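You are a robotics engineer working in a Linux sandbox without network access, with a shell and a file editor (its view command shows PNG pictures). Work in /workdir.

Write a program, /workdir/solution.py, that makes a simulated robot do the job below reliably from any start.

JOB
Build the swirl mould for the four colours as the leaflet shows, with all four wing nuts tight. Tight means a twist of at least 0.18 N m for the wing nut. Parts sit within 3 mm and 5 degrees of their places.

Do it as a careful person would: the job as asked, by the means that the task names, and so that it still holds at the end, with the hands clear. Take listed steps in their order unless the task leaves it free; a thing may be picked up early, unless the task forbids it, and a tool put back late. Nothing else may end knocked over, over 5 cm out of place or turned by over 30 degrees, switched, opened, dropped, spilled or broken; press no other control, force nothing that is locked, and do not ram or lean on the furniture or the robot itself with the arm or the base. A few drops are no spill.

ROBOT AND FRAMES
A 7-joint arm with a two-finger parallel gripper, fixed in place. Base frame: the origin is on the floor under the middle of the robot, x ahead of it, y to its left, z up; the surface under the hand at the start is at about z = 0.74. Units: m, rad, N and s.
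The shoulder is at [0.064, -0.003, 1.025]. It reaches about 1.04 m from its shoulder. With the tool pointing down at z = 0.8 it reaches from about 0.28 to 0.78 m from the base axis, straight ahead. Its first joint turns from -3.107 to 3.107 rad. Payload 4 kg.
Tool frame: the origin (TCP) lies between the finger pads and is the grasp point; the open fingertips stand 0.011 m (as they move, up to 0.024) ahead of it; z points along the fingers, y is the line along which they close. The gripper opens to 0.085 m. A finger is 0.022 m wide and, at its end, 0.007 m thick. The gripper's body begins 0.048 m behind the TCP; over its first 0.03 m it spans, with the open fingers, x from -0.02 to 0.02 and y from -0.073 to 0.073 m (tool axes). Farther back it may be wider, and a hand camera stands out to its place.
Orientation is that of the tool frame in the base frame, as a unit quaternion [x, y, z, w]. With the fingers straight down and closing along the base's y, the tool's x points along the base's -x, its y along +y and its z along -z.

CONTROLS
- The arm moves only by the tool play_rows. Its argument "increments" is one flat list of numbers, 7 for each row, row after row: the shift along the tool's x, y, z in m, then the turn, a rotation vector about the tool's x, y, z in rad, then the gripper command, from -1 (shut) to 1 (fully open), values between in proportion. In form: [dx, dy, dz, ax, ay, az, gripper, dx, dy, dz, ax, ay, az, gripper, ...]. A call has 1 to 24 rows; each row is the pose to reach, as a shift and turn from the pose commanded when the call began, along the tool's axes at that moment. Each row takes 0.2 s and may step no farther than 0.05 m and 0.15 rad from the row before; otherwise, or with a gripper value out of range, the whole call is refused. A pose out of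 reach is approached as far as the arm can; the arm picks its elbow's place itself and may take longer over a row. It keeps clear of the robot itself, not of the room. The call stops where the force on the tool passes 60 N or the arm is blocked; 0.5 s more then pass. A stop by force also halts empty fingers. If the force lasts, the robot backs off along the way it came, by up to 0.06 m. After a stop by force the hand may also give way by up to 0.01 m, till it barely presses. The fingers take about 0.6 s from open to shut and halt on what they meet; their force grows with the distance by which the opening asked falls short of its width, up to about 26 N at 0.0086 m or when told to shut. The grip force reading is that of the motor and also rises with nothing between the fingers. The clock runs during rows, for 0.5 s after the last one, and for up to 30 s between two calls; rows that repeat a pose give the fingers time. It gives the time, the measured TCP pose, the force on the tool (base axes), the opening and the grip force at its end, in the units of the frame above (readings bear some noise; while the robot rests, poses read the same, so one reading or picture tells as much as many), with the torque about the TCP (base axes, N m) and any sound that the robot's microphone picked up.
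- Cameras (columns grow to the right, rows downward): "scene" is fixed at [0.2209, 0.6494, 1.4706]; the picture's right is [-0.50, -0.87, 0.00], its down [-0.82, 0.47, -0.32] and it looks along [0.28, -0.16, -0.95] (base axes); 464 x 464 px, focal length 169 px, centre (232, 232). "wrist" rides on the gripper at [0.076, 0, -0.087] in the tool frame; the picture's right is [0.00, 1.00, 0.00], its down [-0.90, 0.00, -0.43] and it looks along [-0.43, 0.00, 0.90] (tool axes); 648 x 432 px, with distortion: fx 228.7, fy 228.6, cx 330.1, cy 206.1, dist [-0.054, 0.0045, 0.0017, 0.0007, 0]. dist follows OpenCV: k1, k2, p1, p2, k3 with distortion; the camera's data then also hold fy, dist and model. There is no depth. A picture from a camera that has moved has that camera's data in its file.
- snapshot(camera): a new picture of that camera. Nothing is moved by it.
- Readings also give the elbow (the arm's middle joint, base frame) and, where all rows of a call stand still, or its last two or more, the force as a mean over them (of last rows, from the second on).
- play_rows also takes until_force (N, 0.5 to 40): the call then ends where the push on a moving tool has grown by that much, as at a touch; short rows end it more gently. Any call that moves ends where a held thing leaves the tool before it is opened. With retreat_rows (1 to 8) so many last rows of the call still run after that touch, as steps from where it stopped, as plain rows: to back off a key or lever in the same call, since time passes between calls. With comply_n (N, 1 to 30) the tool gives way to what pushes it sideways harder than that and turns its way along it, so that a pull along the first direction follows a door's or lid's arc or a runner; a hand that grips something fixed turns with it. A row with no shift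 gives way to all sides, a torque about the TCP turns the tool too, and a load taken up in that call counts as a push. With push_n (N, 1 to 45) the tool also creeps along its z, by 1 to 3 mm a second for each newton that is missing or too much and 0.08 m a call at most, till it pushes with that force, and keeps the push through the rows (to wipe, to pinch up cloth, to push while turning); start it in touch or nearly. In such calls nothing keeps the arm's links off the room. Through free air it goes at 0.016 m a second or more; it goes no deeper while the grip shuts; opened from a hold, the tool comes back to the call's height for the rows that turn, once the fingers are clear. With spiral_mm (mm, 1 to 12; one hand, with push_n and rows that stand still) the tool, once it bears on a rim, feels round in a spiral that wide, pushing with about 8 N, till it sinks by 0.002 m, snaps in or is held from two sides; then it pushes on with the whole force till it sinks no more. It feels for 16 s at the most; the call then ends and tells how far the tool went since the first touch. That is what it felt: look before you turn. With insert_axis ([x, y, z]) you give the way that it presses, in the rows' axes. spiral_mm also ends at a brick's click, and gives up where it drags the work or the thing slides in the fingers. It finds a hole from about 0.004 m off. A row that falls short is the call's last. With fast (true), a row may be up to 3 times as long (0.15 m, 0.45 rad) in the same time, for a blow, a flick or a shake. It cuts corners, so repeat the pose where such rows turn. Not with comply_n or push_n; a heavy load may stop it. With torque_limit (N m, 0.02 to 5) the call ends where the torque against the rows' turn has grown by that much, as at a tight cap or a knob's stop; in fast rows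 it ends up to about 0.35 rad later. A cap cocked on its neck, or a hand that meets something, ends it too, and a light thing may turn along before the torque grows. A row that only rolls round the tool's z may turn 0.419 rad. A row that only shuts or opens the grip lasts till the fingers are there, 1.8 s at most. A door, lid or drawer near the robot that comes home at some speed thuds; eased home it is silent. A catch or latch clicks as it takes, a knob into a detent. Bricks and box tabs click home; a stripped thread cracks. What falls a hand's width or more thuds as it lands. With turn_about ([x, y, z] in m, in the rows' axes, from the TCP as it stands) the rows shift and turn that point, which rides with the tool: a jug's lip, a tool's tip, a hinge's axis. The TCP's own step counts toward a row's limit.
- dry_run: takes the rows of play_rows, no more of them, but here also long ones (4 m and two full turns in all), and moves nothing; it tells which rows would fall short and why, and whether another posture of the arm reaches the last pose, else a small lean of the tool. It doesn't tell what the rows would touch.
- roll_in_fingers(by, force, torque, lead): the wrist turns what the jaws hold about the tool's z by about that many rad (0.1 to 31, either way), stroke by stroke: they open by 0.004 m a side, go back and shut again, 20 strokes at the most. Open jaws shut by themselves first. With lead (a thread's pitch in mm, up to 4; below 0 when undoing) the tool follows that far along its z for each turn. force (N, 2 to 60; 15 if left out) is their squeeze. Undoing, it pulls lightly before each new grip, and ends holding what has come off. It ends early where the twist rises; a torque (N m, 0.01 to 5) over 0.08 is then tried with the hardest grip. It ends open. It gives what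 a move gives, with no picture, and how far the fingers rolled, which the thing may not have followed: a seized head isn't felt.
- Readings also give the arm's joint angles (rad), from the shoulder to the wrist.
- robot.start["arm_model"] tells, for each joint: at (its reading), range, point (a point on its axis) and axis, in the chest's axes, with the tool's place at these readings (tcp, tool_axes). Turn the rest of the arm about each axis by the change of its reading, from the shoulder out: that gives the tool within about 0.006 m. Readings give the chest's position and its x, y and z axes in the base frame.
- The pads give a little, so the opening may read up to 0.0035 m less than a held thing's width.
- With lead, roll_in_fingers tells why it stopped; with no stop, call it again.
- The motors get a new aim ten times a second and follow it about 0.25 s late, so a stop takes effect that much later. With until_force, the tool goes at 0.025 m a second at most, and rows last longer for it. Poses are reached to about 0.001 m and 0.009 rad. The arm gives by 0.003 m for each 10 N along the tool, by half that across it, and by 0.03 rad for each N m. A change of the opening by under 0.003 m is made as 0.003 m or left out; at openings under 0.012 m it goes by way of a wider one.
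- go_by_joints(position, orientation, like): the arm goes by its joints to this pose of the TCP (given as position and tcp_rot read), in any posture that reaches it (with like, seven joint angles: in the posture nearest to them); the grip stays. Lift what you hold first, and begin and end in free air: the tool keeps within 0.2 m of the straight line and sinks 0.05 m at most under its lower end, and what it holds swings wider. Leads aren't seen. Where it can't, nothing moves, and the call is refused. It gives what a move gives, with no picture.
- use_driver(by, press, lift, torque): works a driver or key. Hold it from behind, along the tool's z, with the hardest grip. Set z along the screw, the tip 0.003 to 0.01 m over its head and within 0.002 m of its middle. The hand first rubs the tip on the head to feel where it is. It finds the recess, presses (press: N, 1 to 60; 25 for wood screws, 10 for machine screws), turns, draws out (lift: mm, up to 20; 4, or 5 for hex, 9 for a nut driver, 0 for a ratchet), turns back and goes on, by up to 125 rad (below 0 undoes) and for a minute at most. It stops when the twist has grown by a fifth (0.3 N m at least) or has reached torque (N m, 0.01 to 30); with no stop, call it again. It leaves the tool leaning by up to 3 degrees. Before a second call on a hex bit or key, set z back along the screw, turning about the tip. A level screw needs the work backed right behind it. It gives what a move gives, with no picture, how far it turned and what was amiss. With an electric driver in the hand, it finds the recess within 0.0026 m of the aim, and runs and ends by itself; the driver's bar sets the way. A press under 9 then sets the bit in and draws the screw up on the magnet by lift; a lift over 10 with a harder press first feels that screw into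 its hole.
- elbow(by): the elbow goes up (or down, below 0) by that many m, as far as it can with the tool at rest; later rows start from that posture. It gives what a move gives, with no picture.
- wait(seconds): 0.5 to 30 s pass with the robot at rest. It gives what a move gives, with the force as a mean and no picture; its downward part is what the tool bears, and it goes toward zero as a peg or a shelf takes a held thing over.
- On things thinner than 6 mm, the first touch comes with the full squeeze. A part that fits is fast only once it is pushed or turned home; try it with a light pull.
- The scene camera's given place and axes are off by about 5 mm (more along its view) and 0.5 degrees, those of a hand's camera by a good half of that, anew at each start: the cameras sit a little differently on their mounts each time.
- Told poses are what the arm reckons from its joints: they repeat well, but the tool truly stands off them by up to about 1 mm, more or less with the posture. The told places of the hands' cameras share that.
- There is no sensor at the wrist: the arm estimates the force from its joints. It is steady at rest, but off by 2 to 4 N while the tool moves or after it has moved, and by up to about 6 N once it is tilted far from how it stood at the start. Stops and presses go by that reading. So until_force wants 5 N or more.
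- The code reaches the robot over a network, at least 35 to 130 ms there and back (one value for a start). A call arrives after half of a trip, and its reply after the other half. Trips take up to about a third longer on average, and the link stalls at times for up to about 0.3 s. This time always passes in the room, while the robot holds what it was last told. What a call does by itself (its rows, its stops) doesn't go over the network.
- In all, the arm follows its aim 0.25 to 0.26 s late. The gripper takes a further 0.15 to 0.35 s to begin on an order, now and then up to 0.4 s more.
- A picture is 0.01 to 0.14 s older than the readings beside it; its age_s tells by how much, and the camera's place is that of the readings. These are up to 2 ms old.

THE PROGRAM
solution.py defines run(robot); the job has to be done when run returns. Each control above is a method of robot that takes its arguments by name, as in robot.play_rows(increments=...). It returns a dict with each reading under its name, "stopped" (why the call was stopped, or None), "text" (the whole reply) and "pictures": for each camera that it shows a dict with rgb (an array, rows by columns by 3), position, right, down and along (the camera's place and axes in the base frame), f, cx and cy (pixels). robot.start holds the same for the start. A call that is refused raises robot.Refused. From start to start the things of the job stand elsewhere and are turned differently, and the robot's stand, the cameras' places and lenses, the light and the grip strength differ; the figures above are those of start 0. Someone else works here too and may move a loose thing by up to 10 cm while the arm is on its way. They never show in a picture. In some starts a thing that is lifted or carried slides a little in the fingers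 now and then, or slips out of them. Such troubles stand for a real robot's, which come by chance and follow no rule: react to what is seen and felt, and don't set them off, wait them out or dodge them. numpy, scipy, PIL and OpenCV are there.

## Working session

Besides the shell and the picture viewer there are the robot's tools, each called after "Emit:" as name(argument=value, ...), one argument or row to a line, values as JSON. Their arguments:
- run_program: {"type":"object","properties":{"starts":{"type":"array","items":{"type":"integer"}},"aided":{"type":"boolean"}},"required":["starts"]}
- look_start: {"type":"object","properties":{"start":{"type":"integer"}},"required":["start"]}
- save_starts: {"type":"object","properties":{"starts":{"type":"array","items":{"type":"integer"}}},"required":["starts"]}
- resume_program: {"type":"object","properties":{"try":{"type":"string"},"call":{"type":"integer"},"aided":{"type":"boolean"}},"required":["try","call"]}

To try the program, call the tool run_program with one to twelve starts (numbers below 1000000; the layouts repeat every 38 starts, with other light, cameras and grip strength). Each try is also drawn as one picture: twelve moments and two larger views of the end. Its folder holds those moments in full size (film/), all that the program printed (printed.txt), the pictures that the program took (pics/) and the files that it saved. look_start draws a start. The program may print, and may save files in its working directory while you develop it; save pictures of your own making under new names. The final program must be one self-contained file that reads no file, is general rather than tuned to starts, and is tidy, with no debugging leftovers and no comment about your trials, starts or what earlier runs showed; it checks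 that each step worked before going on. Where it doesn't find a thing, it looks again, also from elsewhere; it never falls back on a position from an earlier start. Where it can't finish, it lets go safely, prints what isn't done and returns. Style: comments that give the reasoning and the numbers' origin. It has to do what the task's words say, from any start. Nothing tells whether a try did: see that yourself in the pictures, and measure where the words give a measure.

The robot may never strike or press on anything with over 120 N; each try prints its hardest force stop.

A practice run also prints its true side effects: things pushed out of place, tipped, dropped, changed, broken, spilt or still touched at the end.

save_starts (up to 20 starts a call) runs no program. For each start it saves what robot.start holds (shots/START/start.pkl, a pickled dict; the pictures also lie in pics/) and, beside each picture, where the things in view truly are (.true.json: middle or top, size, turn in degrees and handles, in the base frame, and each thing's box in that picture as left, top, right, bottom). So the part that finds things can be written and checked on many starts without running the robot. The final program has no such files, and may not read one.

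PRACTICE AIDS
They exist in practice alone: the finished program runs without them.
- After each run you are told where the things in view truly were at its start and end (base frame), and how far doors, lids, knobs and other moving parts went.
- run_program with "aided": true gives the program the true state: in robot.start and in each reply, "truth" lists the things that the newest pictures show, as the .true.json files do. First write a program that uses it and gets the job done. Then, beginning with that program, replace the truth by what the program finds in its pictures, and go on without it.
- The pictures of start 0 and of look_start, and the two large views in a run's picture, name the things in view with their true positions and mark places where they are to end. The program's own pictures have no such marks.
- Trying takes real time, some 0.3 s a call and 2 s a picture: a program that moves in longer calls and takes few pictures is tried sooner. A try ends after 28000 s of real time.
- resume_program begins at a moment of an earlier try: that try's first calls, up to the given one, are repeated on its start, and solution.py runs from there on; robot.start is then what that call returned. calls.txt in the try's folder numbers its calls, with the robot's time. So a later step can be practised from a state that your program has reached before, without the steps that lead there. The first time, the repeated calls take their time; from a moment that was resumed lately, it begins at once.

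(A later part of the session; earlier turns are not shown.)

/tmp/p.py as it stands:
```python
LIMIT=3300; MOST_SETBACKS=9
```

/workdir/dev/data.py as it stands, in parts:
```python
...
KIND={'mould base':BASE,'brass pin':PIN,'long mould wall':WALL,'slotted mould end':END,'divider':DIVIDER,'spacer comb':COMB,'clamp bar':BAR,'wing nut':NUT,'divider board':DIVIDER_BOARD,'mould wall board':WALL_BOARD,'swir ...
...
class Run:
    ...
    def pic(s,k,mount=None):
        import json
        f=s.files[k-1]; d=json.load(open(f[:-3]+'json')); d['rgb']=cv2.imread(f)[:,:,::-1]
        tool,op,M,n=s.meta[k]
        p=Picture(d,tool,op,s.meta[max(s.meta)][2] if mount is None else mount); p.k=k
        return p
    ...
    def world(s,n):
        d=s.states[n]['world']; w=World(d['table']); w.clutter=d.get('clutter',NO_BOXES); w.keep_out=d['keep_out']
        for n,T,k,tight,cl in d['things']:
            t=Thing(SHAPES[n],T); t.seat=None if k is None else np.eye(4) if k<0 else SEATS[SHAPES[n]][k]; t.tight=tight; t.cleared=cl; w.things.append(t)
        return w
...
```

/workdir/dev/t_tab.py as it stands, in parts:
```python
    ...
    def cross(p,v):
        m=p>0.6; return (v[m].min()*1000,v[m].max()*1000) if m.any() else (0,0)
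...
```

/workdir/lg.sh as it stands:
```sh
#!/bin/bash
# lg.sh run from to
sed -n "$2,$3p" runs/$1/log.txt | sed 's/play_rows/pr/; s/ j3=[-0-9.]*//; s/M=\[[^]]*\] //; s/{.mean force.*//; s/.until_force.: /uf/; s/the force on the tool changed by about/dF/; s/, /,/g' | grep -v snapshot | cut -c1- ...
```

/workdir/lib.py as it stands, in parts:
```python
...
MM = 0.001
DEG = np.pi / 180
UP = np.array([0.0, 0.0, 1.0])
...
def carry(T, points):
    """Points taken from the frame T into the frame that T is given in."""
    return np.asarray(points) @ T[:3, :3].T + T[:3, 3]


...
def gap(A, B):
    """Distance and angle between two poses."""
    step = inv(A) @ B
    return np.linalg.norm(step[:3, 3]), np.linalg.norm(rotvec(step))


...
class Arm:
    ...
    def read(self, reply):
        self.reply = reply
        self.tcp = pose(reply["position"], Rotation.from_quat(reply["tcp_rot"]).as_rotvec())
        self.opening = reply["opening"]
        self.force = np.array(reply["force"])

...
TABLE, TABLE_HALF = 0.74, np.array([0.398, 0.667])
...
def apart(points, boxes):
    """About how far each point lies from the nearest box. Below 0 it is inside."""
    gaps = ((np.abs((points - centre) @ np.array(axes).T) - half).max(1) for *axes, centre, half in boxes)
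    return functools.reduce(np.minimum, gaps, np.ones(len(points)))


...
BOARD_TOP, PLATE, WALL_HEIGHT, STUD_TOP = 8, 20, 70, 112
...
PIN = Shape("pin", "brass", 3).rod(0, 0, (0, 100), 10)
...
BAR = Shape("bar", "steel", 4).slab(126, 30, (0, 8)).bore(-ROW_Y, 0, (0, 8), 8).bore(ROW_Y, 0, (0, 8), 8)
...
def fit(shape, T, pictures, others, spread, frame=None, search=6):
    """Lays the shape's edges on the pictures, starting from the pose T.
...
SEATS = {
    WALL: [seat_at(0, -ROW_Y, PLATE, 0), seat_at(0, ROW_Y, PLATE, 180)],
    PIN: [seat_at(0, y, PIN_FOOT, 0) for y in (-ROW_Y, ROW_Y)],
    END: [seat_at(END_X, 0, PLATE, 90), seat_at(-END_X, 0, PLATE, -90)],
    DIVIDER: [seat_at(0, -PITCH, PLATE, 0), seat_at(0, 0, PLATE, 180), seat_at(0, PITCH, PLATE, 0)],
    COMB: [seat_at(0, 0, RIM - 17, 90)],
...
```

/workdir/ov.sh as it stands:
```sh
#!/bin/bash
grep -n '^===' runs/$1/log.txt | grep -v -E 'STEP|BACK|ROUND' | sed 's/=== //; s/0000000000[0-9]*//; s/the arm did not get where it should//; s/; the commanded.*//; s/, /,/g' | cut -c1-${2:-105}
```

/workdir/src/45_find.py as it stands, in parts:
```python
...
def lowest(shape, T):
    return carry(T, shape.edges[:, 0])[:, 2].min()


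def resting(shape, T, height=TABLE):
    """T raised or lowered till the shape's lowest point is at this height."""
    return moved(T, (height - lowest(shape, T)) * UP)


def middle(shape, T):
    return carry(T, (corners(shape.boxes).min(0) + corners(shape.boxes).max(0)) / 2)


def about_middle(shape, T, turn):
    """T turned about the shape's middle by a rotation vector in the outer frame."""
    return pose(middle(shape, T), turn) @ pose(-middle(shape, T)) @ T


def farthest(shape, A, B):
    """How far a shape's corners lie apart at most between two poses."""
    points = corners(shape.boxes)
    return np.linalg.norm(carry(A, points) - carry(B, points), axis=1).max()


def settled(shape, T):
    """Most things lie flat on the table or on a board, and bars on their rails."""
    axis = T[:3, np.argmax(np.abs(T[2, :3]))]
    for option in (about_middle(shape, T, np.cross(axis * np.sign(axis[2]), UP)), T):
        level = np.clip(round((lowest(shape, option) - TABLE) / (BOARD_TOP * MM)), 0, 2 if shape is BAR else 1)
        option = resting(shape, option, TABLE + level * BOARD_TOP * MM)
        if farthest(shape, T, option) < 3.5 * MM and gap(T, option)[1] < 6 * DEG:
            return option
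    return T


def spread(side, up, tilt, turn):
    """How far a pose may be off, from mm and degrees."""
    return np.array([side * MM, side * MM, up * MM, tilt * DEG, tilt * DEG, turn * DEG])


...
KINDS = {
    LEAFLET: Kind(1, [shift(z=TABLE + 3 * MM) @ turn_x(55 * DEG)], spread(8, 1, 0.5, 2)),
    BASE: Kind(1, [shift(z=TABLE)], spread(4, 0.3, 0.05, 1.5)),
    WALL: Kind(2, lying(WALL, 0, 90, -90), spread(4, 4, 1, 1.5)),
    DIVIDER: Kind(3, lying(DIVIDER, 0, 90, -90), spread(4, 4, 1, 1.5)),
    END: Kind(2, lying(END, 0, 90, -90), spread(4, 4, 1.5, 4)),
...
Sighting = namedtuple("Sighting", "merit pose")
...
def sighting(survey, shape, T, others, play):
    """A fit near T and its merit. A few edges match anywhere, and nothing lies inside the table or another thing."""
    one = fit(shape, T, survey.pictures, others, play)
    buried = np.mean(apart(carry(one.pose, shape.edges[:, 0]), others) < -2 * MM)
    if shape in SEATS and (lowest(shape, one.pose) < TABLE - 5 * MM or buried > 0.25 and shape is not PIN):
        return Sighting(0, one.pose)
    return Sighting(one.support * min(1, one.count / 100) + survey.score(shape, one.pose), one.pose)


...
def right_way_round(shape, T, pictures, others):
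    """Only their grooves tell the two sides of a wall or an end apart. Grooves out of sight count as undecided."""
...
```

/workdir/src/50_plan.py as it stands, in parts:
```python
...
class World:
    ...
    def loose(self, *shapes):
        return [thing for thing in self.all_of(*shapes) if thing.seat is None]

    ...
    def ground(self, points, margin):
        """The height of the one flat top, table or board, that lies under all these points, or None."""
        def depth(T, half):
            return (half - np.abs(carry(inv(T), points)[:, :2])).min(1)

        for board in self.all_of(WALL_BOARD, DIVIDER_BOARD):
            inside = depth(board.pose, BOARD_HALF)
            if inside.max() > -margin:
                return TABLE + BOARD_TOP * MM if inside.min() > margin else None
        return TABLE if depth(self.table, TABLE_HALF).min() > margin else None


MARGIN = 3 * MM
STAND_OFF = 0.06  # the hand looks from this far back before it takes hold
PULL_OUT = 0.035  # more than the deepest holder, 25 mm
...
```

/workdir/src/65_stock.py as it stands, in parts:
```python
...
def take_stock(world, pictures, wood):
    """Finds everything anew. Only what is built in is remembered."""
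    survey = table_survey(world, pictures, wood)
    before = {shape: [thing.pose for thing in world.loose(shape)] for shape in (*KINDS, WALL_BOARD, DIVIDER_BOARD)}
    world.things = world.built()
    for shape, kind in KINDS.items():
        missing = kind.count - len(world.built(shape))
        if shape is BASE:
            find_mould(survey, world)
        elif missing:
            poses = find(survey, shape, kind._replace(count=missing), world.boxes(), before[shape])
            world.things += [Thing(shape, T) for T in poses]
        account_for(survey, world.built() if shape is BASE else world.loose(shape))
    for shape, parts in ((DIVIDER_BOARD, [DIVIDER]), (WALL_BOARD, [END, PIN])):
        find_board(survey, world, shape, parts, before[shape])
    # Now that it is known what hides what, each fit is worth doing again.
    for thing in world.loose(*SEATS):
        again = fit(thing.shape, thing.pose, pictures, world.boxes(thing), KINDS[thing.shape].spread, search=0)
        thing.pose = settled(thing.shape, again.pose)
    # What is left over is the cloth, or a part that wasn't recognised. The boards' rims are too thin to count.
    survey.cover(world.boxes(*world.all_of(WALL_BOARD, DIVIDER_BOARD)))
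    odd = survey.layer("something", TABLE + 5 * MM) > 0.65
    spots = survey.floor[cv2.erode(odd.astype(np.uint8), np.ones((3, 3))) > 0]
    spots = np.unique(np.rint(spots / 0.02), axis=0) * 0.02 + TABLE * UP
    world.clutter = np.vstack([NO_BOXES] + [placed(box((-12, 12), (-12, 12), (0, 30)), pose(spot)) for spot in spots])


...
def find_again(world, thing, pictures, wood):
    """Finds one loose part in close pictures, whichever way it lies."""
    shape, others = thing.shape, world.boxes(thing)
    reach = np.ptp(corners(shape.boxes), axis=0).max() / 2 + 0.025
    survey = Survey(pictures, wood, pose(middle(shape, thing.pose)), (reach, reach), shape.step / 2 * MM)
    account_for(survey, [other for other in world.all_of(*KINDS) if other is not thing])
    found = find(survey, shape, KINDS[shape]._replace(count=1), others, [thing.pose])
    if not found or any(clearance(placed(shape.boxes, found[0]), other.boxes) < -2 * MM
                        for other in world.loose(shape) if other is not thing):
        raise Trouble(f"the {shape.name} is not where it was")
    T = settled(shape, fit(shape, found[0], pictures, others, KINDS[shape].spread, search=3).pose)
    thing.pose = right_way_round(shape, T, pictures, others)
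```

```bash
cd /workdir; python - <<'E'
p='src/45_find.py'; s=open(p).read()
old=s[s.index('def settled(shape, T):'):s.index('def spread(side')]
new='''# Heights come from pictures taken a few cm apart, so they are less sure than places.
HEIGHT_ERROR = 4.5 * MM


def settled(shape, T, ground):
    """Most things lie flat on the ground, and bars on rails as high as a board."""
    axis = T[:3, np.argmax(np.abs(T[2, :3]))]
    for option in (about_middle(shape, T, np.cross(axis * np.sign(axis[2]), UP)), T):
        on_rails = shape is BAR and lowest(shape, option) > ground + BOARD_TOP * MM / 2
        option = resting(shape, option, ground + on_rails * BOARD_TOP * MM)
        if farthest(shape, T, option) < HEIGHT_ERROR and gap(T, option)[1] < 6 * DEG:
            return option
    return T


'''
s=s.replace(old,new)
old=s[s.index('    buried = np.mean(apart('):s.index('        return Sighting(0, one.pose)')]
new='''    points = carry(one.pose, shape.edges[:, 0])
    buried = min(np.mean(apart(points + lift * UP, others) < -2 * MM) for lift in (0, HEIGHT_ERROR - 2 * MM))
    if shape in SEATS and (points[:, 2].min() < TABLE - HEIGHT_ERROR - 2 * MM or buried > 0.25 and shape is not PIN):
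'''
s=s.replace(old,new)
open(p,'w').write(s)
p='src/65_stock.py'; s=open(p).read()
s=s.replace('thing.pose = settled(thing.shape, again.pose)','thing.pose = settled(thing.shape, again.pose, world.under(thing))')
s=s.replace('''    T = settled(shape, fit(shape, found[0], pictures, others, KINDS[shape].spread, search=3).pose)
    thing.pose = right_way_round(shape, T, pictures, others)
''','''    thing.pose = fit(shape, found[0], pictures, others, KINDS[shape].spread, search=3).pose
    thing.pose = right_way_round(shape, settled(shape, thing.pose, world.under(thing)), pictures, others)
''')
open(p,'w').write(s)
p='src/50_plan.py'; s=open(p).read()
s=s.replace('''        return TABLE if depth(self.table, TABLE_HALF).min() > margin else None
''','''        return TABLE if depth(self.table, TABLE_HALF).min() > margin else None

    def under(self, thing):
        return self.ground(middle(thing.shape, thing.pose)[None], 0) or TABLE
''')
open(p,'w').write(s)
E
grep -n 'settled' src/*.py dev/*.py | cut -c1-140; ./build.sh dev/full.py /tmp/p.py; cd dev; cat > t_again.py <<'E'
import sys,glob,os; sys.path.insert(0,'/workdir/dev')
from data import *
for name in sys.argv[1:]:
    r=Run(name); out=[]
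    for f in r.fits:
        if f['search']==3 and len(f['ks'])==3:
            sh=f['shape']; n=max(n for n in r.states if n<r.meta[f['k']][3]); w=r.world(n)
            t=min(w.loose(sh),key=lambda t:np.linalg.norm(middle(sh,t.pose)-middle(sh,f['out'])))
            try: find_again(w,t,[r.pic(k) for k in f['ks']],r.states[n]['wood'])
            except Trouble as e: out.append(f'{sh.name}:TROUBLE'); continue
            m=middle(sh,t.pose); c=[np.array(x['centre']) for k in f['ks'] for x in r.truth[k] if KIND.get(x['name']) is sh]
            e=min((m-x for x in c),key=np.linalg.norm)/MM
            out.append(f'{sh.name[:3]}:{np.hypot(*e[:2]):.1f}/{e[2]:.1f}')
    print(name,' '.join(out),flush=True)
E
(OMP_NUM_THREADS=1 python t_again.py 032_start107 030_start76 032_start77 &  OMP_NUM_THREADS=1 python t_again.py 032_start111 032_start125 030_start90; wait)
```

```text
src/45_find.py:253:def settled(shape, T, ground):
src/65_stock.py:100:        thing.pose = settled(thing.shape, again.pose, world.under(thing))
src/65_stock.py:129:    thing.pose = right_way_round(shape, settled(shape, thing.pose, world.under(thing)), pictures, others)
dev/t_odd.py:17:    c,r,w,pics,tr,wood,shape=stage(a); t=Thing(shape,settled(shape,REF[a])); w.things.append(t); t0=time.time()
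2559 solution.py
032_start111 nut:1.0/0.3 wal:0.2/0.0 wal:0.5/-0.4 pin:1.4/0.0 pin:0.3/0.0 end:0.1/0.0 end:0.2/0.0 div:0.4/0.0 div:0.1/0.0 div:0.4/0.0 com:0.6/0.0 com:0.4/0.0 bar:0.4/0.0 bar:0.3/0.0 nut:0.4/0.0 nut:1.5/0.3 nut:1.2/0.3 nut:0.6/0.0 nut:1.1/0.3
032_start107 wal:1.9/0.4 wal:2.1/0.0 pin:2.5/0.0 pin:2.2/0.0 end:0.9/0.0 end:2.4/0.0 div:2.3/0.0 div:1.2/0.0 div:0.9/0.0 div:1.9/0.0 com:1.7/0.0 bar:1.8/0.0 bar:1.6/0.0 nut:1.9/0.3 nut:2.3/0.3 nut:1.4/0.2 nut:1.9/0.5 nut:2.6/-0.3 nut:2.3/0.3 nut:1.6/0.3
032_start125 com:0.3/0.0 nut:0.6/0.3 wal:0.5/0.0 wal:0.6/0.0 wal:0.3/0.0 wal:0.1/-0.0 wal:0.4/0.0
030_start76 bar:0.9/0.0 nut:0.7/0.3 wal:0.5/0.0 wal:1.3/-0.3 pin:1.0/0.0 pin:0.8/0.0 end:1.4/0.0 end:1.3/0.0 div:0.6/0.0 div:0.4/0.0 div:0.7/0.0 com:0.1/0.0 bar:1.2/0.0 bar:0.7/0.0 nut:1.0/0.0 nut:1.0/0.3 nut:1.6/0.3 nut:1.7/0.3 nut:1.1/0.3
032_start77 com:0.4/0.0 bar:0.7/0.0 nut:0.9/0.3 wal:0.4/0.0 wal:0.2/0.2 pin:0.5/0.0 pin:1.0/0.0 end:0.5/0.0 end:0.2/0.0 div:0.1/0.0 div:0.4/0.0 div:0.1/0.0 com:0.6/0.0 com:0.4/0.0 bar:0.5/0.0 bar:0.7/0.0 nut:1.4/0.3 nut:1.0/0.3 nut:1.5/0.3 nut:1.0/0.3 nut:0.9/0.5
030_start90 nut:1.6/0.3 wal:0.2/-0.6 wal:1.0/0.0 pin:0.6/0.0 pin:0.6/0.0 end:0.5/0.0 end:1.1/0.0 div:0.5/0.0 div:0.7/0.0 div:0.6/0.0 com:0.6/0.0 bar:0.9/0.0 bar:0.4/0.0 nut:0.2/0.0 nut:1.4/0.3 nut:1.7/0.3 nut:1.1/0.3 nut:0.5/0.2 nut:0.1/0.3 nut:0.5/0.3 nut:1.4/0.3 nut:0.5/0.3 nut:1.0/0.0
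```

```bash
cd /workdir; ./lg.sh 032_start107 1352 1372; echo ....; ./lg.sh 032_start107 1585 1660 120 | grep -v 'fit '
```

```text
   fit mould p206 n=1357 s=0.61 d=[-0.7,0.5,-1.3] [0.0,0.0,-0.1]
   fit wall p206 n=106 s=0.92 d=[0.1,0.6,-0.0] [0.0,0.0,0.2]
   fit wall p206 n=97 s=0.96 d=[-0.2,-0.3,-0.0] [-0.0,-0.0,-0.1]
   fit end p206 n=94 s=0.73 d=[-0.3,0.5,-0.0] [-0.0,-0.0,-0.0]
   fit end p206 n=31 s=0.77 d=[0.8,0.5,0.0] [-0.0,0.0,0.1]
   fit pin p206 n=42 s=0.60 d=[-0.2,0.1,-0.0] [-0.0,-0.0,-0.0]
   fit pin p206 n=42 s=0.60 d=[0.3,0.1,0.0] [-0.0,0.0,-0.0]
=== nut s=0.64 n=132 [0.7,0.2,-0.7] [-0.2,-0.0,119.5]
=== STEP call 769 t=1474.6 built 16
#770 elbow 0 {'by': 0.2} t=1476.5 p=[0.4657,0.2153,0.9243] F=[-0.1,0.1,-2.2] op=0.046 ff=0.1  {'out of reach,approached as far as 
#771 pr 15  t=1480.7 p=[0.4543,0.5485,0.9348] F=[0.2,1.2,0.7] op=0.0848 ff=0.0  
#773 pr 13  t=1484.1 p=[0.4546,0.5485,0.9347] F=[-0.3,0.2,1.4] op=0.0848 ff=0.0  
#775 pr 13  t=1487.5 p=[0.4546,0.5487,0.9353] F=[1.1,-0.6,-0.6] op=0.0848 ff=0.0  
=== TROUBLE the nut is not where it was
=== BACK call 776
#777 pr 7  t=1493.0 p=[0.4105,0.487,0.9603] F=[1.6,2.2,-0.6] op=0.0848 ff=0.0  
=== ROUND call 777
#778 elbow 0 {'by': 0.2} t=1493.9 p=[0.4107,0.487,0.9599] F=[1.6,2.1,-0.6] op=0.0848 ff=0.1  {'out of reach,approached as far as t
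....
=== nut s=0.70 n=151 [0.9,-0.1,4.5] [0.1,-0.3,-15.4]
=== STEP call 889 t=1699.5 built 17
#890 pr 24  t=1705.7 p=[0.3732,0.2616,0.9273] F=[-0.8,-0.4,0.7] op=0.0464 ff=0.0  
#891 elbow 0 {'by': 0.2} t=1707.4 p=[0.3731,0.2616,0.9272] F=[-0.1,0.1,-2.2] op=0.0464 ff=0.1  {'out of reach,approached
=== nut s=0.67 n=120 [0.2,0.2,3.4] [-0.0,0.7,163.1]
#893 pr 1  t=1708.5 p=[0.373,0.2615,0.9271] F=[-0.5,0.6,-1.2] op=0.0464 ff=0.1  
#894 pr 1  t=1709.3 p=[0.3722,0.2619,0.9004] F=[-0.4,0.6,0.4] op=0.0464 ff=0.1  
#895 pr 6 {uf7} t=1711.3 p=[0.3724,0.2619,0.865] F=[1.0,1.1,-2.2] op=0.0464 ff=0.0  
#896 pr 5  t=1713.3 p=[0.3724,0.2617,0.8649] F=[1.1,0.5,-1.8] op=0.0148 ff=28.2  
#897 pr 9 {'torque_limit': 0.45} t=1715.7 p=[0.3727,0.2627,0.8645] F=[-1.4,3.2,-0.2] op=0.0148 ff=27.8  
#898 pr 5  t=1717.7 p=[0.3726,0.2623,0.8641] F=[-0.7,1.8,-1.1] op=0.0456 ff=0.2  
#899 pr 16  t=1722.0 p=[0.3726,0.262,0.8655] F=[1.1,0.8,-0.4] op=0.0456 ff=0.1  {'out of reach,approached as far as the 
#900 pr 5  t=1724.1 p=[0.3727,0.2623,0.8654] F=[2.4,1.5,-0.9] op=0.0148 ff=27.5  
#901 pr 16 {'torque_limit': 0.45} t=1728.0 p=[0.3724,0.2632,0.8647] F=[2.4,4.6,0.7] op=0.0148 ff=27.8  
#902 pr 5  t=1730.0 p=[0.3719,0.2616,0.8645] F=[0.8,0.7,-0.3] op=0.046 ff=0.0  
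#903 pr 14  t=1733.4 p=[0.3719,0.2618,0.8655] F=[0.0,1.3,-0.4] op=0.046 ff=0.0  
#904 pr 5  t=1735.5 p=[0.3726,0.2615,0.8656] F=[2.0,-0.7,0.5] op=0.0148 ff=28.1  
#905 pr 14 {'torque_limit': 0.45} t=1738.9 p=[0.3723,0.2633,0.8651] F=[1.3,4.3,4.4] op=0.0148 ff=27.7  
#906 pr 5  t=1741.3 p=[0.3723,0.2633,0.8651] F=[0.6,-0.1,1.7] op=0.046 ff=0.2  
#907 pr 14  t=1744.7 p=[0.3716,0.2615,0.8654] F=[0.5,-0.1,1.1] op=0.046 ff=0.0  
#908 pr 5  t=1746.8 p=[0.3726,0.2612,0.8655] F=[4.0,0.3,-0.6] op=0.0148 ff=27.7  
#909 pr 14 {'torque_limit': 0.45} t=1750.7 p=[0.3722,0.2633,0.8653] F=[0.1,4.9,0.7] op=0.0148 ff=28.0  
#910 pr 5  t=1753.1 p=[0.3722,0.2633,0.8653] F=[-0.5,0.5,-1.3] op=0.046 ff=0.1  
#911 pr 14  t=1756.6 p=[0.3717,0.2621,0.865] F=[1.1,-0.2,-0.8] op=0.046 ff=0.0  
#912 pr 5  t=1758.8 p=[0.3725,0.2615,0.8654] F=[2.2,0.0,0.8] op=0.0148 ff=27.5  
#913 pr 14 {'torque_limit': 0.45} t=1762.1 p=[0.3721,0.2633,0.865] F=[1.4,5.1,-0.1] op=0.0148 ff=28.1  
#914 pr 5  t=1764.6 p=[0.3721,0.2633,0.865] F=[0.7,0.9,0.4] op=0.046 ff=0.1  
#915 pr 14  t=1768.0 p=[0.3721,0.2616,0.8656] F=[0.2,0.5,-0.3] op=0.046 ff=0.0  
#916 pr 5  t=1769.9 p=[0.3726,0.2616,0.8658] F=[3.1,0.0,-0.5] op=0.0148 ff=27.9  
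#917 pr 14 {'torque_limit': 0.45} t=1773.7 p=[0.3723,0.2631,0.865] F=[2.4,3.1,2.7] op=0.0148 ff=28.5  
#918 pr 5  t=1775.9 p=[0.3721,0.2616,0.8651] F=[2.2,1.3,1.0] op=0.046 ff=0.1  
#919 pr 14  t=1779.2 p=[0.3714,0.2621,0.8652] F=[-0.7,0.8,-0.5] op=0.046 ff=0.2  
#920 pr 5  t=1781.4 p=[0.3725,0.2614,0.866] F=[4.5,0.6,-0.6] op=0.0148 ff=27.8  
#921 pr 14 {'torque_limit': 0.45} t=1784.8 p=[0.3722,0.2633,0.8655] F=[1.9,1.7,1.3] op=0.0148 ff=28.2  
#922 pr 5  t=1786.9 p=[0.3717,0.262,0.8647] F=[1.4,-0.3,-1.7] op=0.046 ff=0.1  
#923 pr 14  t=1790.4 p=[0.3715,0.2619,0.8652] F=[1.2,-0.2,-1.9] op=0.046 ff=0.0  
#924 pr 5  t=1792.6 p=[0.3725,0.2617,0.8653] F=[2.0,0.1,0.1] op=0.0148 ff=27.7  
#925 pr 14 {'torque_limit': 0.45} t=1796.0 p=[0.3722,0.2625,0.865] F=[-0.4,1.1,3.0] op=0.0148 ff=27.7  
#926 pr 5  t=1797.9 p=[0.3721,0.262,0.8648] F=[-0.4,0.6,0.0] op=0.046 ff=0.0  
#927 pr 14  t=1801.3 p=[0.372,0.2618,0.8655] F=[2.3,0.9,0.1] op=0.046 ff=0.0  
#928 pr 5  t=1803.3 p=[0.3725,0.2613,0.8657] F=[2.7,-1.2,1.6] op=0.0148 ff=27.8  
#929 pr 14 {'torque_limit': 0.45} t=1806.7 p=[0.3721,0.263,0.8649] F=[2.5,1.3,3.7] op=0.0148 ff=27.1  
#930 pr 5  t=1808.7 p=[0.3721,0.2619,0.8641] F=[0.2,-0.3,0.2] op=0.046 ff=0.1  
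#931 pr 14  t=1812.0 p=[0.3718,0.2615,0.8656] F=[-1.3,0.9,-0.6] op=0.046 ff=0.0  
#932 pr 5  t=1814.2 p=[0.3725,0.2617,0.8655] F=[3.4,-0.2,-1.9] op=0.0148 ff=27.9  
#933 pr 14 {'torque_limit': 0.45} t=1817.6 p=[0.3723,0.2625,0.8651] F=[0.9,1.4,3.6] op=0.0148 ff=27.7  
#934 pr 5  t=1820.0 p=[0.3723,0.2625,0.8651] F=[1.1,-0.5,0.0] op=0.046 ff=0.1  
#935 pr 14  t=1823.3 p=[0.372,0.2617,0.8655] F=[1.3,1.7,-1.0] op=0.046 ff=0.1  
#936 pr 5  t=1825.5 p=[0.3725,0.2616,0.8655] F=[4.2,-0.3,-1.0] op=0.0148 ff=28.0  
#937 pr 14 {'torque_limit': 0.45} t=1828.9 p=[0.3722,0.2629,0.8649] F=[1.0,2.6,3.4] op=0.0148 ff=27.5  
#938 pr 5  t=1830.9 p=[0.3721,0.2618,0.8648] F=[1.3,1.1,0.6] op=0.046 ff=0.0  
#939 pr 14  t=1834.2 p=[0.3717,0.2619,0.8655] F=[-0.5,-0.1,-0.4] op=0.046 ff=0.1  
#940 pr 5  t=1836.2 p=[0.3723,0.2613,0.8659] F=[1.6,-0.2,1.3] op=0.0148 ff=27.8  
#941 pr 14 {'torque_limit': 0.45} t=1839.8 p=[0.3724,0.2627,0.8654] F=[0.6,0.6,3.3] op=0.0148 ff=27.9  
#942 pr 5  t=1841.8 p=[0.3719,0.2617,0.8643] F=[-0.1,-0.5,0.4] op=0.046 ff=0.1  
#943 pr 14  t=1845.2 p=[0.3714,0.2617,0.8654] F=[2.0,0.0,0.8] op=0.046 ff=0.1  
#944 pr 5  t=1847.3 p=[0.3725,0.2617,0.8655] F=[2.5,0.2,1.4] op=0.0148 ff=27.8  
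#945 pr 14 {'torque_limit': 0.45} t=1850.3 p=[0.3722,0.2622,0.8653] F=[1.3,0.7,0.0] op=0.0148 ff=28.2 stopped in row 9: 
#946 pr 5  t=1852.3 p=[0.3722,0.2622,0.8653] F=[1.2,0.5,-0.1] op=0.046 ff=0.1  
#947 pr 18  t=1855.5 p=[0.3715,0.2619,0.8651] F=[1.1,0.7,0.7] op=0.046 ff=0.1  {'out of reach,approached as far as the a
#948 pr 5  t=1857.7 p=[0.3723,0.2624,0.8658] F=[3.7,1.7,1.0] op=0.0348 ff=28.2  
=== TROUBLE the nut does not turn down
=== BACK call 948
#949 pr 5  t=1859.5 p=[0.3714,0.2613,0.8657] F=[-0.2,-1.1,0.3] op=0.0456 ff=0.0  
#950 pr 4  t=1861.0 p=[0.3691,0.2615,0.9249] F=[1.2,-1.4,-1.2] op=0.0456 ff=0.1  
```

Emit:
run_program(
  starts=[125,112,109,116,118,120,121,122],
  aided=true,
)

```text
start 125: the program ran to its end; ended at 1806 s after 911 calls; force stops 0; side effects: none; picture: runs/033_start125/film.png
truly, at the start (base frame, m): mould base middle [0.555, 0.466, 0.796], turned -44.0 degrees; brass pin middle [0.23, 0.418, 0.798], turned -46.0 degrees; brass pin middle [0.273, 0.46, 0.798], turned -46.0 degrees; long mould wall middle [0.155, 0.713, 0.75], turned 44.0 degrees; long mould wall middle [0.225, 0.587, 0.783], turned 44.0 degrees; slotted mould end middle [0.217, 0.489, 0.783], turned 44.0 degrees; slotted mould end middle [0.324, 0.593, 0.783], turned 44.0 degrees; divider middle [0.705, 0.131, 0.796], turned 48.0 degrees; divider middle [0.734, 0.106, 0.796], turned -132.0 degrees; divider middle [0.762, 0.081, 0.796], turned 48.0 degrees; spacer comb middle [0.352, 0.384, 0.754], turned -85.0 degrees; clamp bar middle [0.66, 0.265, 0.76], turned -42.0 degrees; clamp bar middle [0.709, 0.222, 0.76], turned -42.0 degrees; wing nut middle [0.426, 0.253, 0.747], turned -146.0 degrees; wing nut middle [0.664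, 0.132, 0.755], turned -145.0 degrees; wing nut middle [0.41, 0.172, 0.747], turned -52.0 degrees
truly, at the end (base frame, m): mould base middle [0.504, 0.413, 0.796], turned -44.0 degrees; brass pin middle [0.54, 0.451, 0.798], turned 147.0 degrees; brass pin middle [0.468, 0.376, 0.798], turned -44.0 degrees; long mould wall middle [0.54, 0.451, 0.795], turned -44.0 degrees; long mould wall middle [0.467, 0.375, 0.795], turned -44.0 degrees; slotted mould end middle [0.425, 0.49, 0.795], turned -134.0 degrees; slotted mould end middle [0.583, 0.337, 0.795], turned 46.0 degrees; divider middle [0.489, 0.399, 0.808], turned -44.0 degrees; divider middle [0.518, 0.429, 0.808], turned -44.0 degrees; divider middle [0.504, 0.414, 0.808], turned 136.0 degrees; spacer comb middle [0.504, 0.414, 0.828], turned -134.0 degrees; clamp bar middle [0.413, 0.501, 0.834], turned -44.0 degrees; clamp bar middle [0.595, 0.326, 0.834], turned -44.0 degrees; wing nut middle [0.558, 0.288, 0.848], turned 170.0 degrees; wing nut middle [0.449, 0.538, 0.848], turned 40.0 degrees; wing nut middle [0.377, 0.463, 0.848], turned 99.0 degrees
Setback: the arm did not get where it should (stopped in row 4: the held thing left the tool; the commanded pose is now the measured one).
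The mould is built and its four nuts are tight.

start 112: the program ran to its end; ended at 1862 s after 933 calls; force stops 0; side effects: none; picture: runs/033_start112/film.png
truly, at the start (base frame, m): mould base middle [0.462, 0.496, 0.796], turned -46.0 degrees; brass pin middle [0.199, 0.506, 0.798], turned -45.0 degrees; long mould wall middle [0.006, 0.687, 0.78], turned 18.0 degrees; long mould wall middle [0.149, 0.633, 0.783], turned 45.0 degrees; slotted mould end middle [0.142, 0.534, 0.783], turned 45.0 degrees; slotted mould end middle [0.248, 0.641, 0.783], turned 45.0 degrees; divider middle [0.613, 0.175, 0.796], turned 48.0 degrees; divider middle [0.641, 0.149, 0.796], turned -132.0 degrees; divider middle [0.669, 0.124, 0.796], turned 48.0 degrees; spacer comb middle [0.272, 0.492, 0.758], turned 141.0 degrees; clamp bar middle [0.569, 0.308, 0.76], turned -42.0 degrees; clamp bar middle [0.617, 0.265, 0.76], turned -42.0 degrees; wing nut middle [0.348, 0.306, 0.747], turned 41.0 degrees; wing nut middle [0.558, 0.203, 0.755], turned 140.0 degrees; wing nut middle [0.261, 0.423, 0.747], turned 108.0 degrees; wing nut middle [0.441, 0.16, 0.755], turned 79.0 degrees
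truly, at the end (base frame, m): mould base middle [0.441, 0.47, 0.796], turned -44.0 degrees; brass pin middle [0.477, 0.508, 0.798], turned 136.0 degrees; long mould wall middle [0.477, 0.507, 0.795], turned 136.0 degrees; long mould wall middle [0.405, 0.432, 0.795], turned -44.0 degrees; slotted mould end middle [0.361, 0.546, 0.795], turned -133.0 degrees; slotted mould end middle [0.521, 0.394, 0.795], turned 46.0 degrees; divider middle [0.456, 0.485, 0.808], turned 136.0 degrees; divider middle [0.441, 0.471, 0.808], turned -44.0 degrees; divider middle [0.427, 0.455, 0.808], turned 136.0 degrees; spacer comb middle [0.441, 0.47, 0.828], turned 46.0 degrees; clamp bar middle [0.35, 0.557, 0.834], turned -44.0 degrees; clamp bar middle [0.532, 0.383, 0.834], turned -43.0 degrees; wing nut middle [0.386, 0.595, 0.848], turned 171.0 degrees; wing nut middle [0.496, 0.345, 0.848], turned 163.0 degrees; wing nut middle [0.568, 0.421, 0.848], turned 154.0 degrees; wing nut middle [0.314, 0.52, 0.848], turned 127.0 degrees
Setback: the arm did not get where it should (stopped in row 4: the held thing left the tool; the commanded pose is now the measured one).
Setback: the arm did not get where it should (stopped in row 4: the held thing left the tool; the commanded pose is now the measured one).
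The mould is built and its four nuts are tight.

start 109: the program ran to its end; ended at 1508 s after 771 calls; force stops 0; side effects: none; picture: runs/033_start109/film.png
truly, at the start (base frame, m): mould base middle [0.564, 0.326, 0.796], turned -48.0 degrees; brass pin middle [0.243, 0.291, 0.798], turned -39.0 degrees; brass pin middle [0.281, 0.337, 0.798], turned -39.0 degrees; long mould wall middle [0.103, 0.561, 0.775], turned 60.0 degrees; long mould wall middle [0.22, 0.459, 0.783], turned 51.0 degrees; slotted mould end middle [0.222, 0.36, 0.783], turned 51.0 degrees; slotted mould end middle [0.317, 0.476, 0.783], turned 51.0 degrees; divider middle [0.713, -0.011, 0.796], turned 45.0 degrees; divider middle [0.74, -0.038, 0.796], turned -135.0 degrees; divider middle [0.766, -0.065, 0.796], turned 45.0 degrees; spacer comb middle [0.396, 0.146, 0.754], turned 80.0 degrees; clamp bar middle [0.676, 0.124, 0.76], turned -45.0 degrees; clamp bar middle [0.722, 0.078, 0.76], turned -45.0 degrees; wing nut middle [0.637, -0.006, 0.758], turned -50.0 degrees; wing nut middle [0.501, -0.024, 0.75], turned 14.0 degrees; wing nut middle [0.55, 0.129, 0.747], turned -23.0 degrees
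truly, at the end (base frame, m): mould base middle [0.563, 0.326, 0.796], turned -48.0 degrees; brass pin middle [0.524, 0.291, 0.798], turned 52.0 degrees; brass pin middle [0.602, 0.361, 0.798], turned 94.0 degrees; long mould wall middle [0.602, 0.361, 0.795], turned 131.0 degrees; long mould wall middle [0.524, 0.291, 0.795], turned -48.0 degrees; slotted mould end middle [0.491, 0.409, 0.795], turned -139.0 degrees; slotted mould end middle [0.637, 0.244, 0.795], turned 42.0 degrees; divider middle [0.548, 0.312, 0.808], turned 131.0 degrees; divider middle [0.564, 0.327, 0.808], turned -48.0 degrees; divider middle [0.58, 0.34, 0.808], turned 131.0 degrees; spacer comb middle [0.564, 0.326, 0.828], turned 42.0 degrees; clamp bar middle [0.647, 0.232, 0.834], turned -48.0 degrees; clamp bar middle [0.48, 0.42, 0.834], turned -48.0 degrees; wing nut middle [0.518, 0.454, 0.848], turned -91.0 degrees; wing nut middle [0.44, 0.385, 0.848], turned 35.0 degrees; wing nut middle [0.608, 0.197, 0.848], turned 150.0 degrees
The mould is built and its four nuts are tight.

start 116: the program ran to its end; ended at 1538 s after 772 calls; force stops 0; side effects: none; picture: runs/033_start116/film.png
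truly, at the start (base frame, m): mould base middle [0.473, 0.371, 0.796], turned -40.0 degrees; brass pin middle [0.164, 0.36, 0.798], turned -42.0 degrees; brass pin middle [0.205, 0.404, 0.798], turned -42.0 degrees; long mould wall middle [0.112, 0.64, 0.782], turned -154.0 degrees; long mould wall middle [0.149, 0.529, 0.783], turned 48.0 degrees; slotted mould end middle [0.147, 0.43, 0.783], turned 48.0 degrees; slotted mould end middle [0.247, 0.541, 0.783], turned 48.0 degrees; divider middle [0.642, 0.059, 0.796], turned 45.0 degrees; divider middle [0.669, 0.032, 0.796], turned -135.0 degrees; divider middle [0.696, 0.006, 0.796], turned 45.0 degrees; spacer comb middle [0.29, 0.46, 0.762], turned -137.0 degrees; clamp bar middle [0.605, 0.195, 0.76], turned -45.0 degrees; clamp bar middle [0.651, 0.149, 0.76], turned -45.0 degrees; wing nut middle [0.417, 0.114, 0.747], turned 71.0 degrees; wing nut middle [0.566, 0.064, 0.758], turned -50.0 degrees; wing nut middle [0.442, 0.177, 0.747], turned -167.0 degrees
truly, at the end (base frame, m): mould base middle [0.473, 0.37, 0.796], turned -40.0 degrees; brass pin middle [0.44, 0.33, 0.798], turned 44.0 degrees; long mould wall middle [0.44, 0.33, 0.795], turned -40.0 degrees; long mould wall middle [0.507, 0.41, 0.795], turned 140.0 degrees; slotted mould end middle [0.389, 0.44, 0.795], turned -130.0 degrees; slotted mould end middle [0.558, 0.299, 0.795], turned 50.0 degrees; divider middle [0.487, 0.386, 0.808], turned 140.0 degrees; divider middle [0.474, 0.37, 0.808], turned -40.0 degrees; divider middle [0.46, 0.353, 0.808], turned 140.0 degrees; spacer comb middle [0.474, 0.37, 0.828], turned -130.0 degrees; clamp bar middle [0.57, 0.289, 0.834], turned -40.0 degrees; clamp bar middle [0.377, 0.45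, 0.834], turned -40.0 degrees; wing nut middle [0.409, 0.49, 0.848], turned 23.0 degrees; wing nut middle [0.536, 0.249, 0.848], turned -86.0 degrees; wing nut middle [0.603, 0.329, 0.848], turned 163.0 degrees; wing nut middle [0.342, 0.41, 0.848], turned -1.0 degrees
The mould is built and its four nuts are tight.

start 118: the program ran to its end; ended at 1691 s after 839 calls; force stops 0; side effects: none; picture: runs/033_start118/film.png
truly, at the start (base frame, m): mould base middle [0.511, 0.483, 0.796], turned -37.0 degrees; brass pin middle [0.207, 0.47, 0.798], turned -44.0 degrees; brass pin middle [0.248, 0.514, 0.798], turned -44.0 degrees; long mould wall middle [0.107, 0.748, 0.781], turned 87.0 degrees; long mould wall middle [0.195, 0.64, 0.783], turned 46.0 degrees; slotted mould end middle [0.191, 0.541, 0.783], turned 46.0 degrees; slotted mould end middle [0.294, 0.649, 0.783], turned 46.0 degrees; divider middle [0.677, 0.165, 0.796], turned 45.0 degrees; divider middle [0.704, 0.138, 0.796], turned -135.0 degrees; divider middle [0.731, 0.112, 0.796], turned 45.0 degrees; spacer comb middle [0.31, 0.392, 0.754], turned 76.0 degrees; clamp bar middle [0.641, 0.301, 0.76], turned -45.0 degrees; clamp bar middle [0.687, 0.255, 0.76], turned -45.0 degrees; wing nut middle [0.477, 0.255, 0.747], turned -22.0 degrees; wing nut middle [0.602, 0.17, 0.758], turned -50.0 degrees; mould wall board middle [0.217, 0.619, 0.756], turned -44.0 degrees
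truly, at the end (base frame, m): mould base middle [0.476, 0.445, 0.796], turned -39.0 degrees; brass pin middle [0.442, 0.405, 0.798], turned -97.0 degrees; brass pin middle [0.509, 0.485, 0.798], turned -40.0 degrees; long mould wall middle [0.509, 0.485, 0.795], turned 140.0 degrees; long mould wall middle [0.442, 0.405, 0.795], turned -39.0 degrees; slotted mould end middle [0.562, 0.376, 0.795], turned 50.0 degrees; divider middle [0.464, 0.429, 0.808], turned 141.0 degrees; divider middle [0.476, 0.446, 0.808], turned -39.0 degrees; divider middle [0.491, 0.462, 0.808], turned 140.0 degrees; spacer comb middle [0.476, 0.446, 0.828], turned 50.0 degrees; clamp bar middle [0.573, 0.366, 0.834], turned -40.0 degrees; clamp bar middle [0.379, 0.526, 0.834], turned -39.0 degrees; wing nut middle [0.54, 0.325, 0.848], turned 161.0 degrees; wing nut middle [0.606, 0.406, 0.848], turned 171.0 degrees; divider board middle [0.658, 0.184, 0.753], turned -45.0 degrees; swirl mould leaflet middle [0.721, 0.636, 0.873], turned -55.0 degrees
Setback: the arm did not get where it should (stopped in row 13: the held thing left the tool; the commanded pose is now the measured one).
The mould is built and its four nuts are tight.

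start 120: the program ran to its end; ended at 1583 s after 794 calls; force stops 0; side effects: none; picture: runs/033_start120/film.png
truly, at the start (base frame, m): mould base middle [0.552, 0.435, 0.796], turned -51.0 degrees; brass pin middle [0.248, 0.432, 0.798], turned -45.0 degrees; brass pin middle [0.291, 0.474, 0.798], turned -45.0 degrees; long mould wall middle [0.088, 0.734, 0.775], turned 18.0 degrees; long mould wall middle [0.224, 0.58, 0.783], turned -137.0 degrees; slotted mould end middle [0.234, 0.503, 0.783], turned 45.0 degrees; slotted mould end middle [0.34, 0.609, 0.783], turned 45.0 degrees; divider middle [0.713, 0.13, 0.796], turned 45.0 degrees; divider middle [0.74, 0.103, 0.796], turned -135.0 degrees; divider middle [0.767, 0.076, 0.796], turned 45.0 degrees; spacer comb middle [0.355, 0.303, 0.754], turned 170.0 degrees; clamp bar middle [0.676, 0.266, 0.76], turned -45.0 degrees; clamp bar middle [0.722, 0.22, 0.76], turned -45.0 degrees; wing nut middle [0.482, 0.269, 0.747], turned 31.0 degrees; mould wall board middle [0.262, 0.58, 0.756], turned -45.0 degrees
truly, at the end (base frame, m): mould base middle [0.519, 0.405, 0.796], turned -49.0 degrees; brass pin middle [0.48, 0.37, 0.798], turned 27.0 degrees; brass pin middle [0.558, 0.438, 0.798], turned -122.0 degrees; long mould wall middle [0.558, 0.438, 0.795], turned 131.0 degrees; long mould wall middle [0.479, 0.37, 0.795], turned -49.0 degrees; slotted mould end middle [0.447, 0.488, 0.795], turned -139.0 degrees; slotted mould end middle [0.591, 0.32, 0.795], turned 41.0 degrees; divider middle [0.503, 0.391, 0.808], turned 131.0 degrees; divider middle [0.518, 0.405, 0.808], turned -49.0 degrees; divider middle [0.535, 0.418, 0.808], turned 131.0 degrees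; spacer comb middle [0.519, 0.405, 0.828], turned -139.0 degrees; clamp bar middle [0.601, 0.31, 0.834], turned -49.0 degrees; clamp bar middle [0.437, 0.5, 0.834], turned -50.0 degrees; wing nut middle [0.476, 0.534, 0.848], turned 46.0 degrees; wing nut middle [0.562, 0.275, 0.848], turned -84.0 degrees; wing nut middle [0.397, 0.466, 0.848], turned 79.0 degrees
The mould is built and its four nuts are tight.

start 121: the program ran to its end; ended at 1608 s after 814 calls; force stops 0; side effects: none; picture: runs/033_start121/film.png
truly, at the start (base frame, m): mould base middle [0.566, 0.446, 0.796], turned -41.0 degrees; brass pin middle [0.252, 0.424, 0.798], turned -43.0 degrees; brass pin middle [0.293, 0.468, 0.798], turned -43.0 degrees; long mould wall middle [0.152, 0.773, 0.775], turned 36.0 degrees; long mould wall middle [0.239, 0.593, 0.783], turned 47.0 degrees; slotted mould end middle [0.235, 0.494, 0.783], turned 47.0 degrees; slotted mould end middle [0.338, 0.604, 0.783], turned 47.0 degrees; divider middle [0.715, 0.137, 0.796], turned 43.0 degrees; divider middle [0.742, 0.109, 0.796], turned -137.0 degrees; divider middle [0.768, 0.082, 0.796], turned 43.0 degrees; spacer comb middle [0.415, 0.573, 0.762], turned 33.0 degrees; clamp bar middle [0.682, 0.273, 0.76], turned -47.0 degrees; clamp bar middle [0.727, 0.226, 0.76], turned -47.0 degrees; wing nut middle [0.392, 0.392, 0.747], turned 142.0 degrees; mould wall board middle [0.261, 0.573, 0.756], turned -43.0 degrees
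truly, at the end (base frame, m): mould base middle [0.52, 0.403, 0.796], turned -46.0 degrees; brass pin middle [0.558, 0.439, 0.798], turned -66.0 degrees; brass pin middle [0.482, 0.367, 0.798], turned 148.0 degrees; long mould wall middle [0.557, 0.438, 0.795], turned 134.0 degrees; long mould wall middle [0.482, 0.367, 0.795], turned -46.0 degrees; slotted mould end middle [0.443, 0.482, 0.795], turned -136.0 degrees; slotted mould end middle [0.596, 0.323, 0.795], turned 44.0 degrees; divider middle [0.534, 0.417, 0.808], turned 134.0 degrees; divider middle [0.519, 0.403, 0.808], turned -46.0 degrees; divider middle [0.504, 0.388, 0.808], turned 134.0 degrees; spacer comb middle [0.52, 0.403, 0.828], turned 44.0 degrees; clamp bar middle [0.607, 0.312, 0.834], turned -46.0 degrees; clamp bar middle [0.433, 0.494, 0.834], turned -46.0 degrees; wing nut middle [0.57, 0.276, 0.848], turned -93.0 degrees; wing nut middle [0.395, 0.458, 0.848], turned 30.0 degrees; mould wall board middle [0.261, 0.573, 0.756], turned -43.0 degrees
The mould is built and its four nuts are tight.

start 122: the program ran to its end; ended at 1629 s after 803 calls; force stops 0; side effects: none; picture: runs/033_start122/film.png
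truly, at the start (base frame, m): mould base middle [0.5, 0.52, 0.796], turned -50.0 degrees; brass pin middle [0.231, 0.554, 0.798], turned -49.0 degrees; long mould wall middle [0.139, 0.774, 0.783], turned 61.0 degrees; long mould wall middle [0.19, 0.684, 0.783], turned 41.0 degrees; slotted mould end middle [0.176, 0.586, 0.783], turned 41.0 degrees; slotted mould end middle [0.289, 0.685, 0.783], turned 41.0 degrees; divider middle [0.642, 0.201, 0.796], turned 45.0 degrees; divider middle [0.669, 0.174, 0.796], turned -135.0 degrees; divider middle [0.696, 0.147, 0.796], turned 45.0 degrees; spacer comb middle [0.324, 0.341, 0.754], turned -171.0 degrees; clamp bar middle [0.605, 0.336, 0.76], turned -45.0 degrees; clamp bar middle [0.651, 0.29, 0.76], turned -45.0 degrees; wing nut middle [0.573, 0.217, 0.755], turned 153.0 degrees; wing nut middle [0.382, 0.272, 0.747], turned -136.0 degrees; wing nut middle [0.502, 0.108, 0.747], turned -18.0 degrees; divider board middle [0.623, 0.22, 0.753], turned -45.0 degrees
truly, at the end (base frame, m): mould base middle [0.452, 0.465, 0.796], turned -44.0 degrees; brass pin middle [0.415, 0.427, 0.798], turned 87.0 degrees; brass pin middle [0.488, 0.502, 0.798], turned -43.0 degrees; long mould wall middle [0.488, 0.502, 0.795], turned 136.0 degrees; long mould wall middle [0.415, 0.427, 0.795], turned -44.0 degrees; slotted mould end middle [0.373, 0.542, 0.795], turned -134.0 degrees; slotted mould end middle [0.531, 0.389, 0.795], turned 46.0 degrees; divider middle [0.467, 0.481, 0.808], turned 136.0 degrees; divider middle [0.453, 0.466, 0.808], turned -44.0 degrees; divider middle [0.438, 0.451, 0.808], turned 136.0 degrees; spacer comb middle [0.452, 0.465, 0.828], turned -134.0 degrees; clamp bar middle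 [0.362, 0.553, 0.834], turned -44.0 degrees; clamp bar middle [0.542, 0.377, 0.834], turned -45.0 degrees; wing nut middle [0.398, 0.59, 0.848], turned 54.0 degrees; wing nut middle [0.506, 0.34, 0.848], turned 169.0 degrees; wing nut middle [0.578, 0.414, 0.848], turned 154.0 degrees
The mould is built and its four nuts are tight.
```

```bash
cd /workdir; for s in 125 112 118; do echo "-- $s"; ./ov.sh 033_start$s 90 | grep -v 'nut s=' | grep -B2 -A7 TROUBLE; done; cat dev/resume.py; rm -rf runs/02[0-9]_*/pics
```

```text
-- 125
895:holds end 32 err=[-0.2,-0.2,0.0] tilt 0/180 yaw 44.0/-135.8
896:take end lean 0 0 w 0.012 open 0.034 0.034 cost 0.0
904:TROUBLE  (stopped in row 4: the held thing left the tool
943:STOCK complete
954:holds end 32 err=[0.3,-0.2,0.0] tilt 0/0 yaw 45.0/44.7
955:take end lean 0 0 w 0.012 open 0.034 0.034 cost 0.18
1163:holds end 45 err=[-0.4,-0.7,0.0] tilt 0/180 yaw 44.0/-135.8
1164:take end lean 10 10 w 0.012 open 0.034 0.034 cost 0.25
1447:holds divider 94 err=[-0.5,0.2,0.0] tilt 0/0 yaw -132.0/-131.6
1448:take divider lean 0 0 w 0.038 open 0.06 0.06 cost 0.0
-- 112
168:holds wall 28 err=[0.0,0.7,0.0] tilt 0/180 yaw 45.0/-134.6
169:take wall lean 0 0 w 0.02 open 0.042 0.042 cost 0.0
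177:TROUBLE  (stopped in row 4: the held thing left the tool
216:STOCK complete
227:holds wall 28 err=[0.3,0.2,0.0] tilt 0/180 yaw 45.0/-134.7
228:take wall lean 0 0 w 0.02 open 0.042 0.042 cost 0.01
451:haul [0.035 0.031]
452:take wall lean 0 0 w 0.02 open 0.042 0.042 cost 0.0
479:holds wall 0 err=[0.1,0.1,0.0] tilt 4/176 yaw 18.0/-162.1
480:holds wall 4 err=[0.1,0.1,0.0] tilt 4/176 yaw 18.0/-162.1
--
1533:holds divider 105 err=[-0.0,0.4,0.0] tilt 0/0 yaw -132.0/-132.0
1534:take divider lean 0 0 w 0.038 open 0.06 0.06 cost 0.0
1545:TROUBLE  (stopped in row 4: the held thing left the tool
1580:STOCK complete
1589:holds divider 103 err=[0.4,0.3,0.0] tilt 0/0 yaw -132.0/-131.7
1590:take divider lean 10 10 w 0.038 open 0.06 0.06 cost 0.1
1659:holds divider 76 err=[0.4,-0.1,0.0] tilt 0/0 yaw 48.0/48.1
1660:take divider lean 0 0 w 0.038 open 0.06 0.06 cost 0.0
1715:holds comb 38 err=[0.2,-0.4,0.0] tilt 0/0 yaw 0.0/-180.0
1716:take comb lean 0 0 w 0.022 open 0.044 0.044 cost 0.0
-- 118
2291:holds nut 126 err=[-0.3,0.4,0.5] tilt 90/89 yaw 2.0/1.3
2292:take nut lean 19 70 w 0.0346 open 0.0566 0.0566 cost 3.01
2307:TROUBLE  (stopped in row 13: the held thing left the tool
2340:STOCK complete
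2351:into seat nut 3
2361:holds nut 48 err=[-0.2,-0.7,0.3] tilt 90/91 yaw 132.0/-47.6
2362:take nut lean 10 20 w 0.0103 open 0.0323 0.0323 cost 1.39
2371:set_down [469.3,268.9,747.3] [-41.8,-100.8,100.8]
2420:holds nut 134 err=[0.4,0.2,0.3] tilt 90/91 yaw -45.0/134.9
2421:take nut lean 11 80 w 0.0346 open 0.0566 0.0566 cost 3.78

# practice only: go on from a saved state, and stop after a kind of part
_init=Builder.__init__
def _resumed(h,robot):
    _init(h,robot)
    if RESUME: load_state(h,*RESUME)
Builder.__init__=_resumed
_due=due
def due(w):
    s=_due(w); order=list(SEATS)
    return None if s is None or order.index(s)>order.index(UNTIL) else s
RESUME=None; UNTIL=NUT; LIMIT=9000
```

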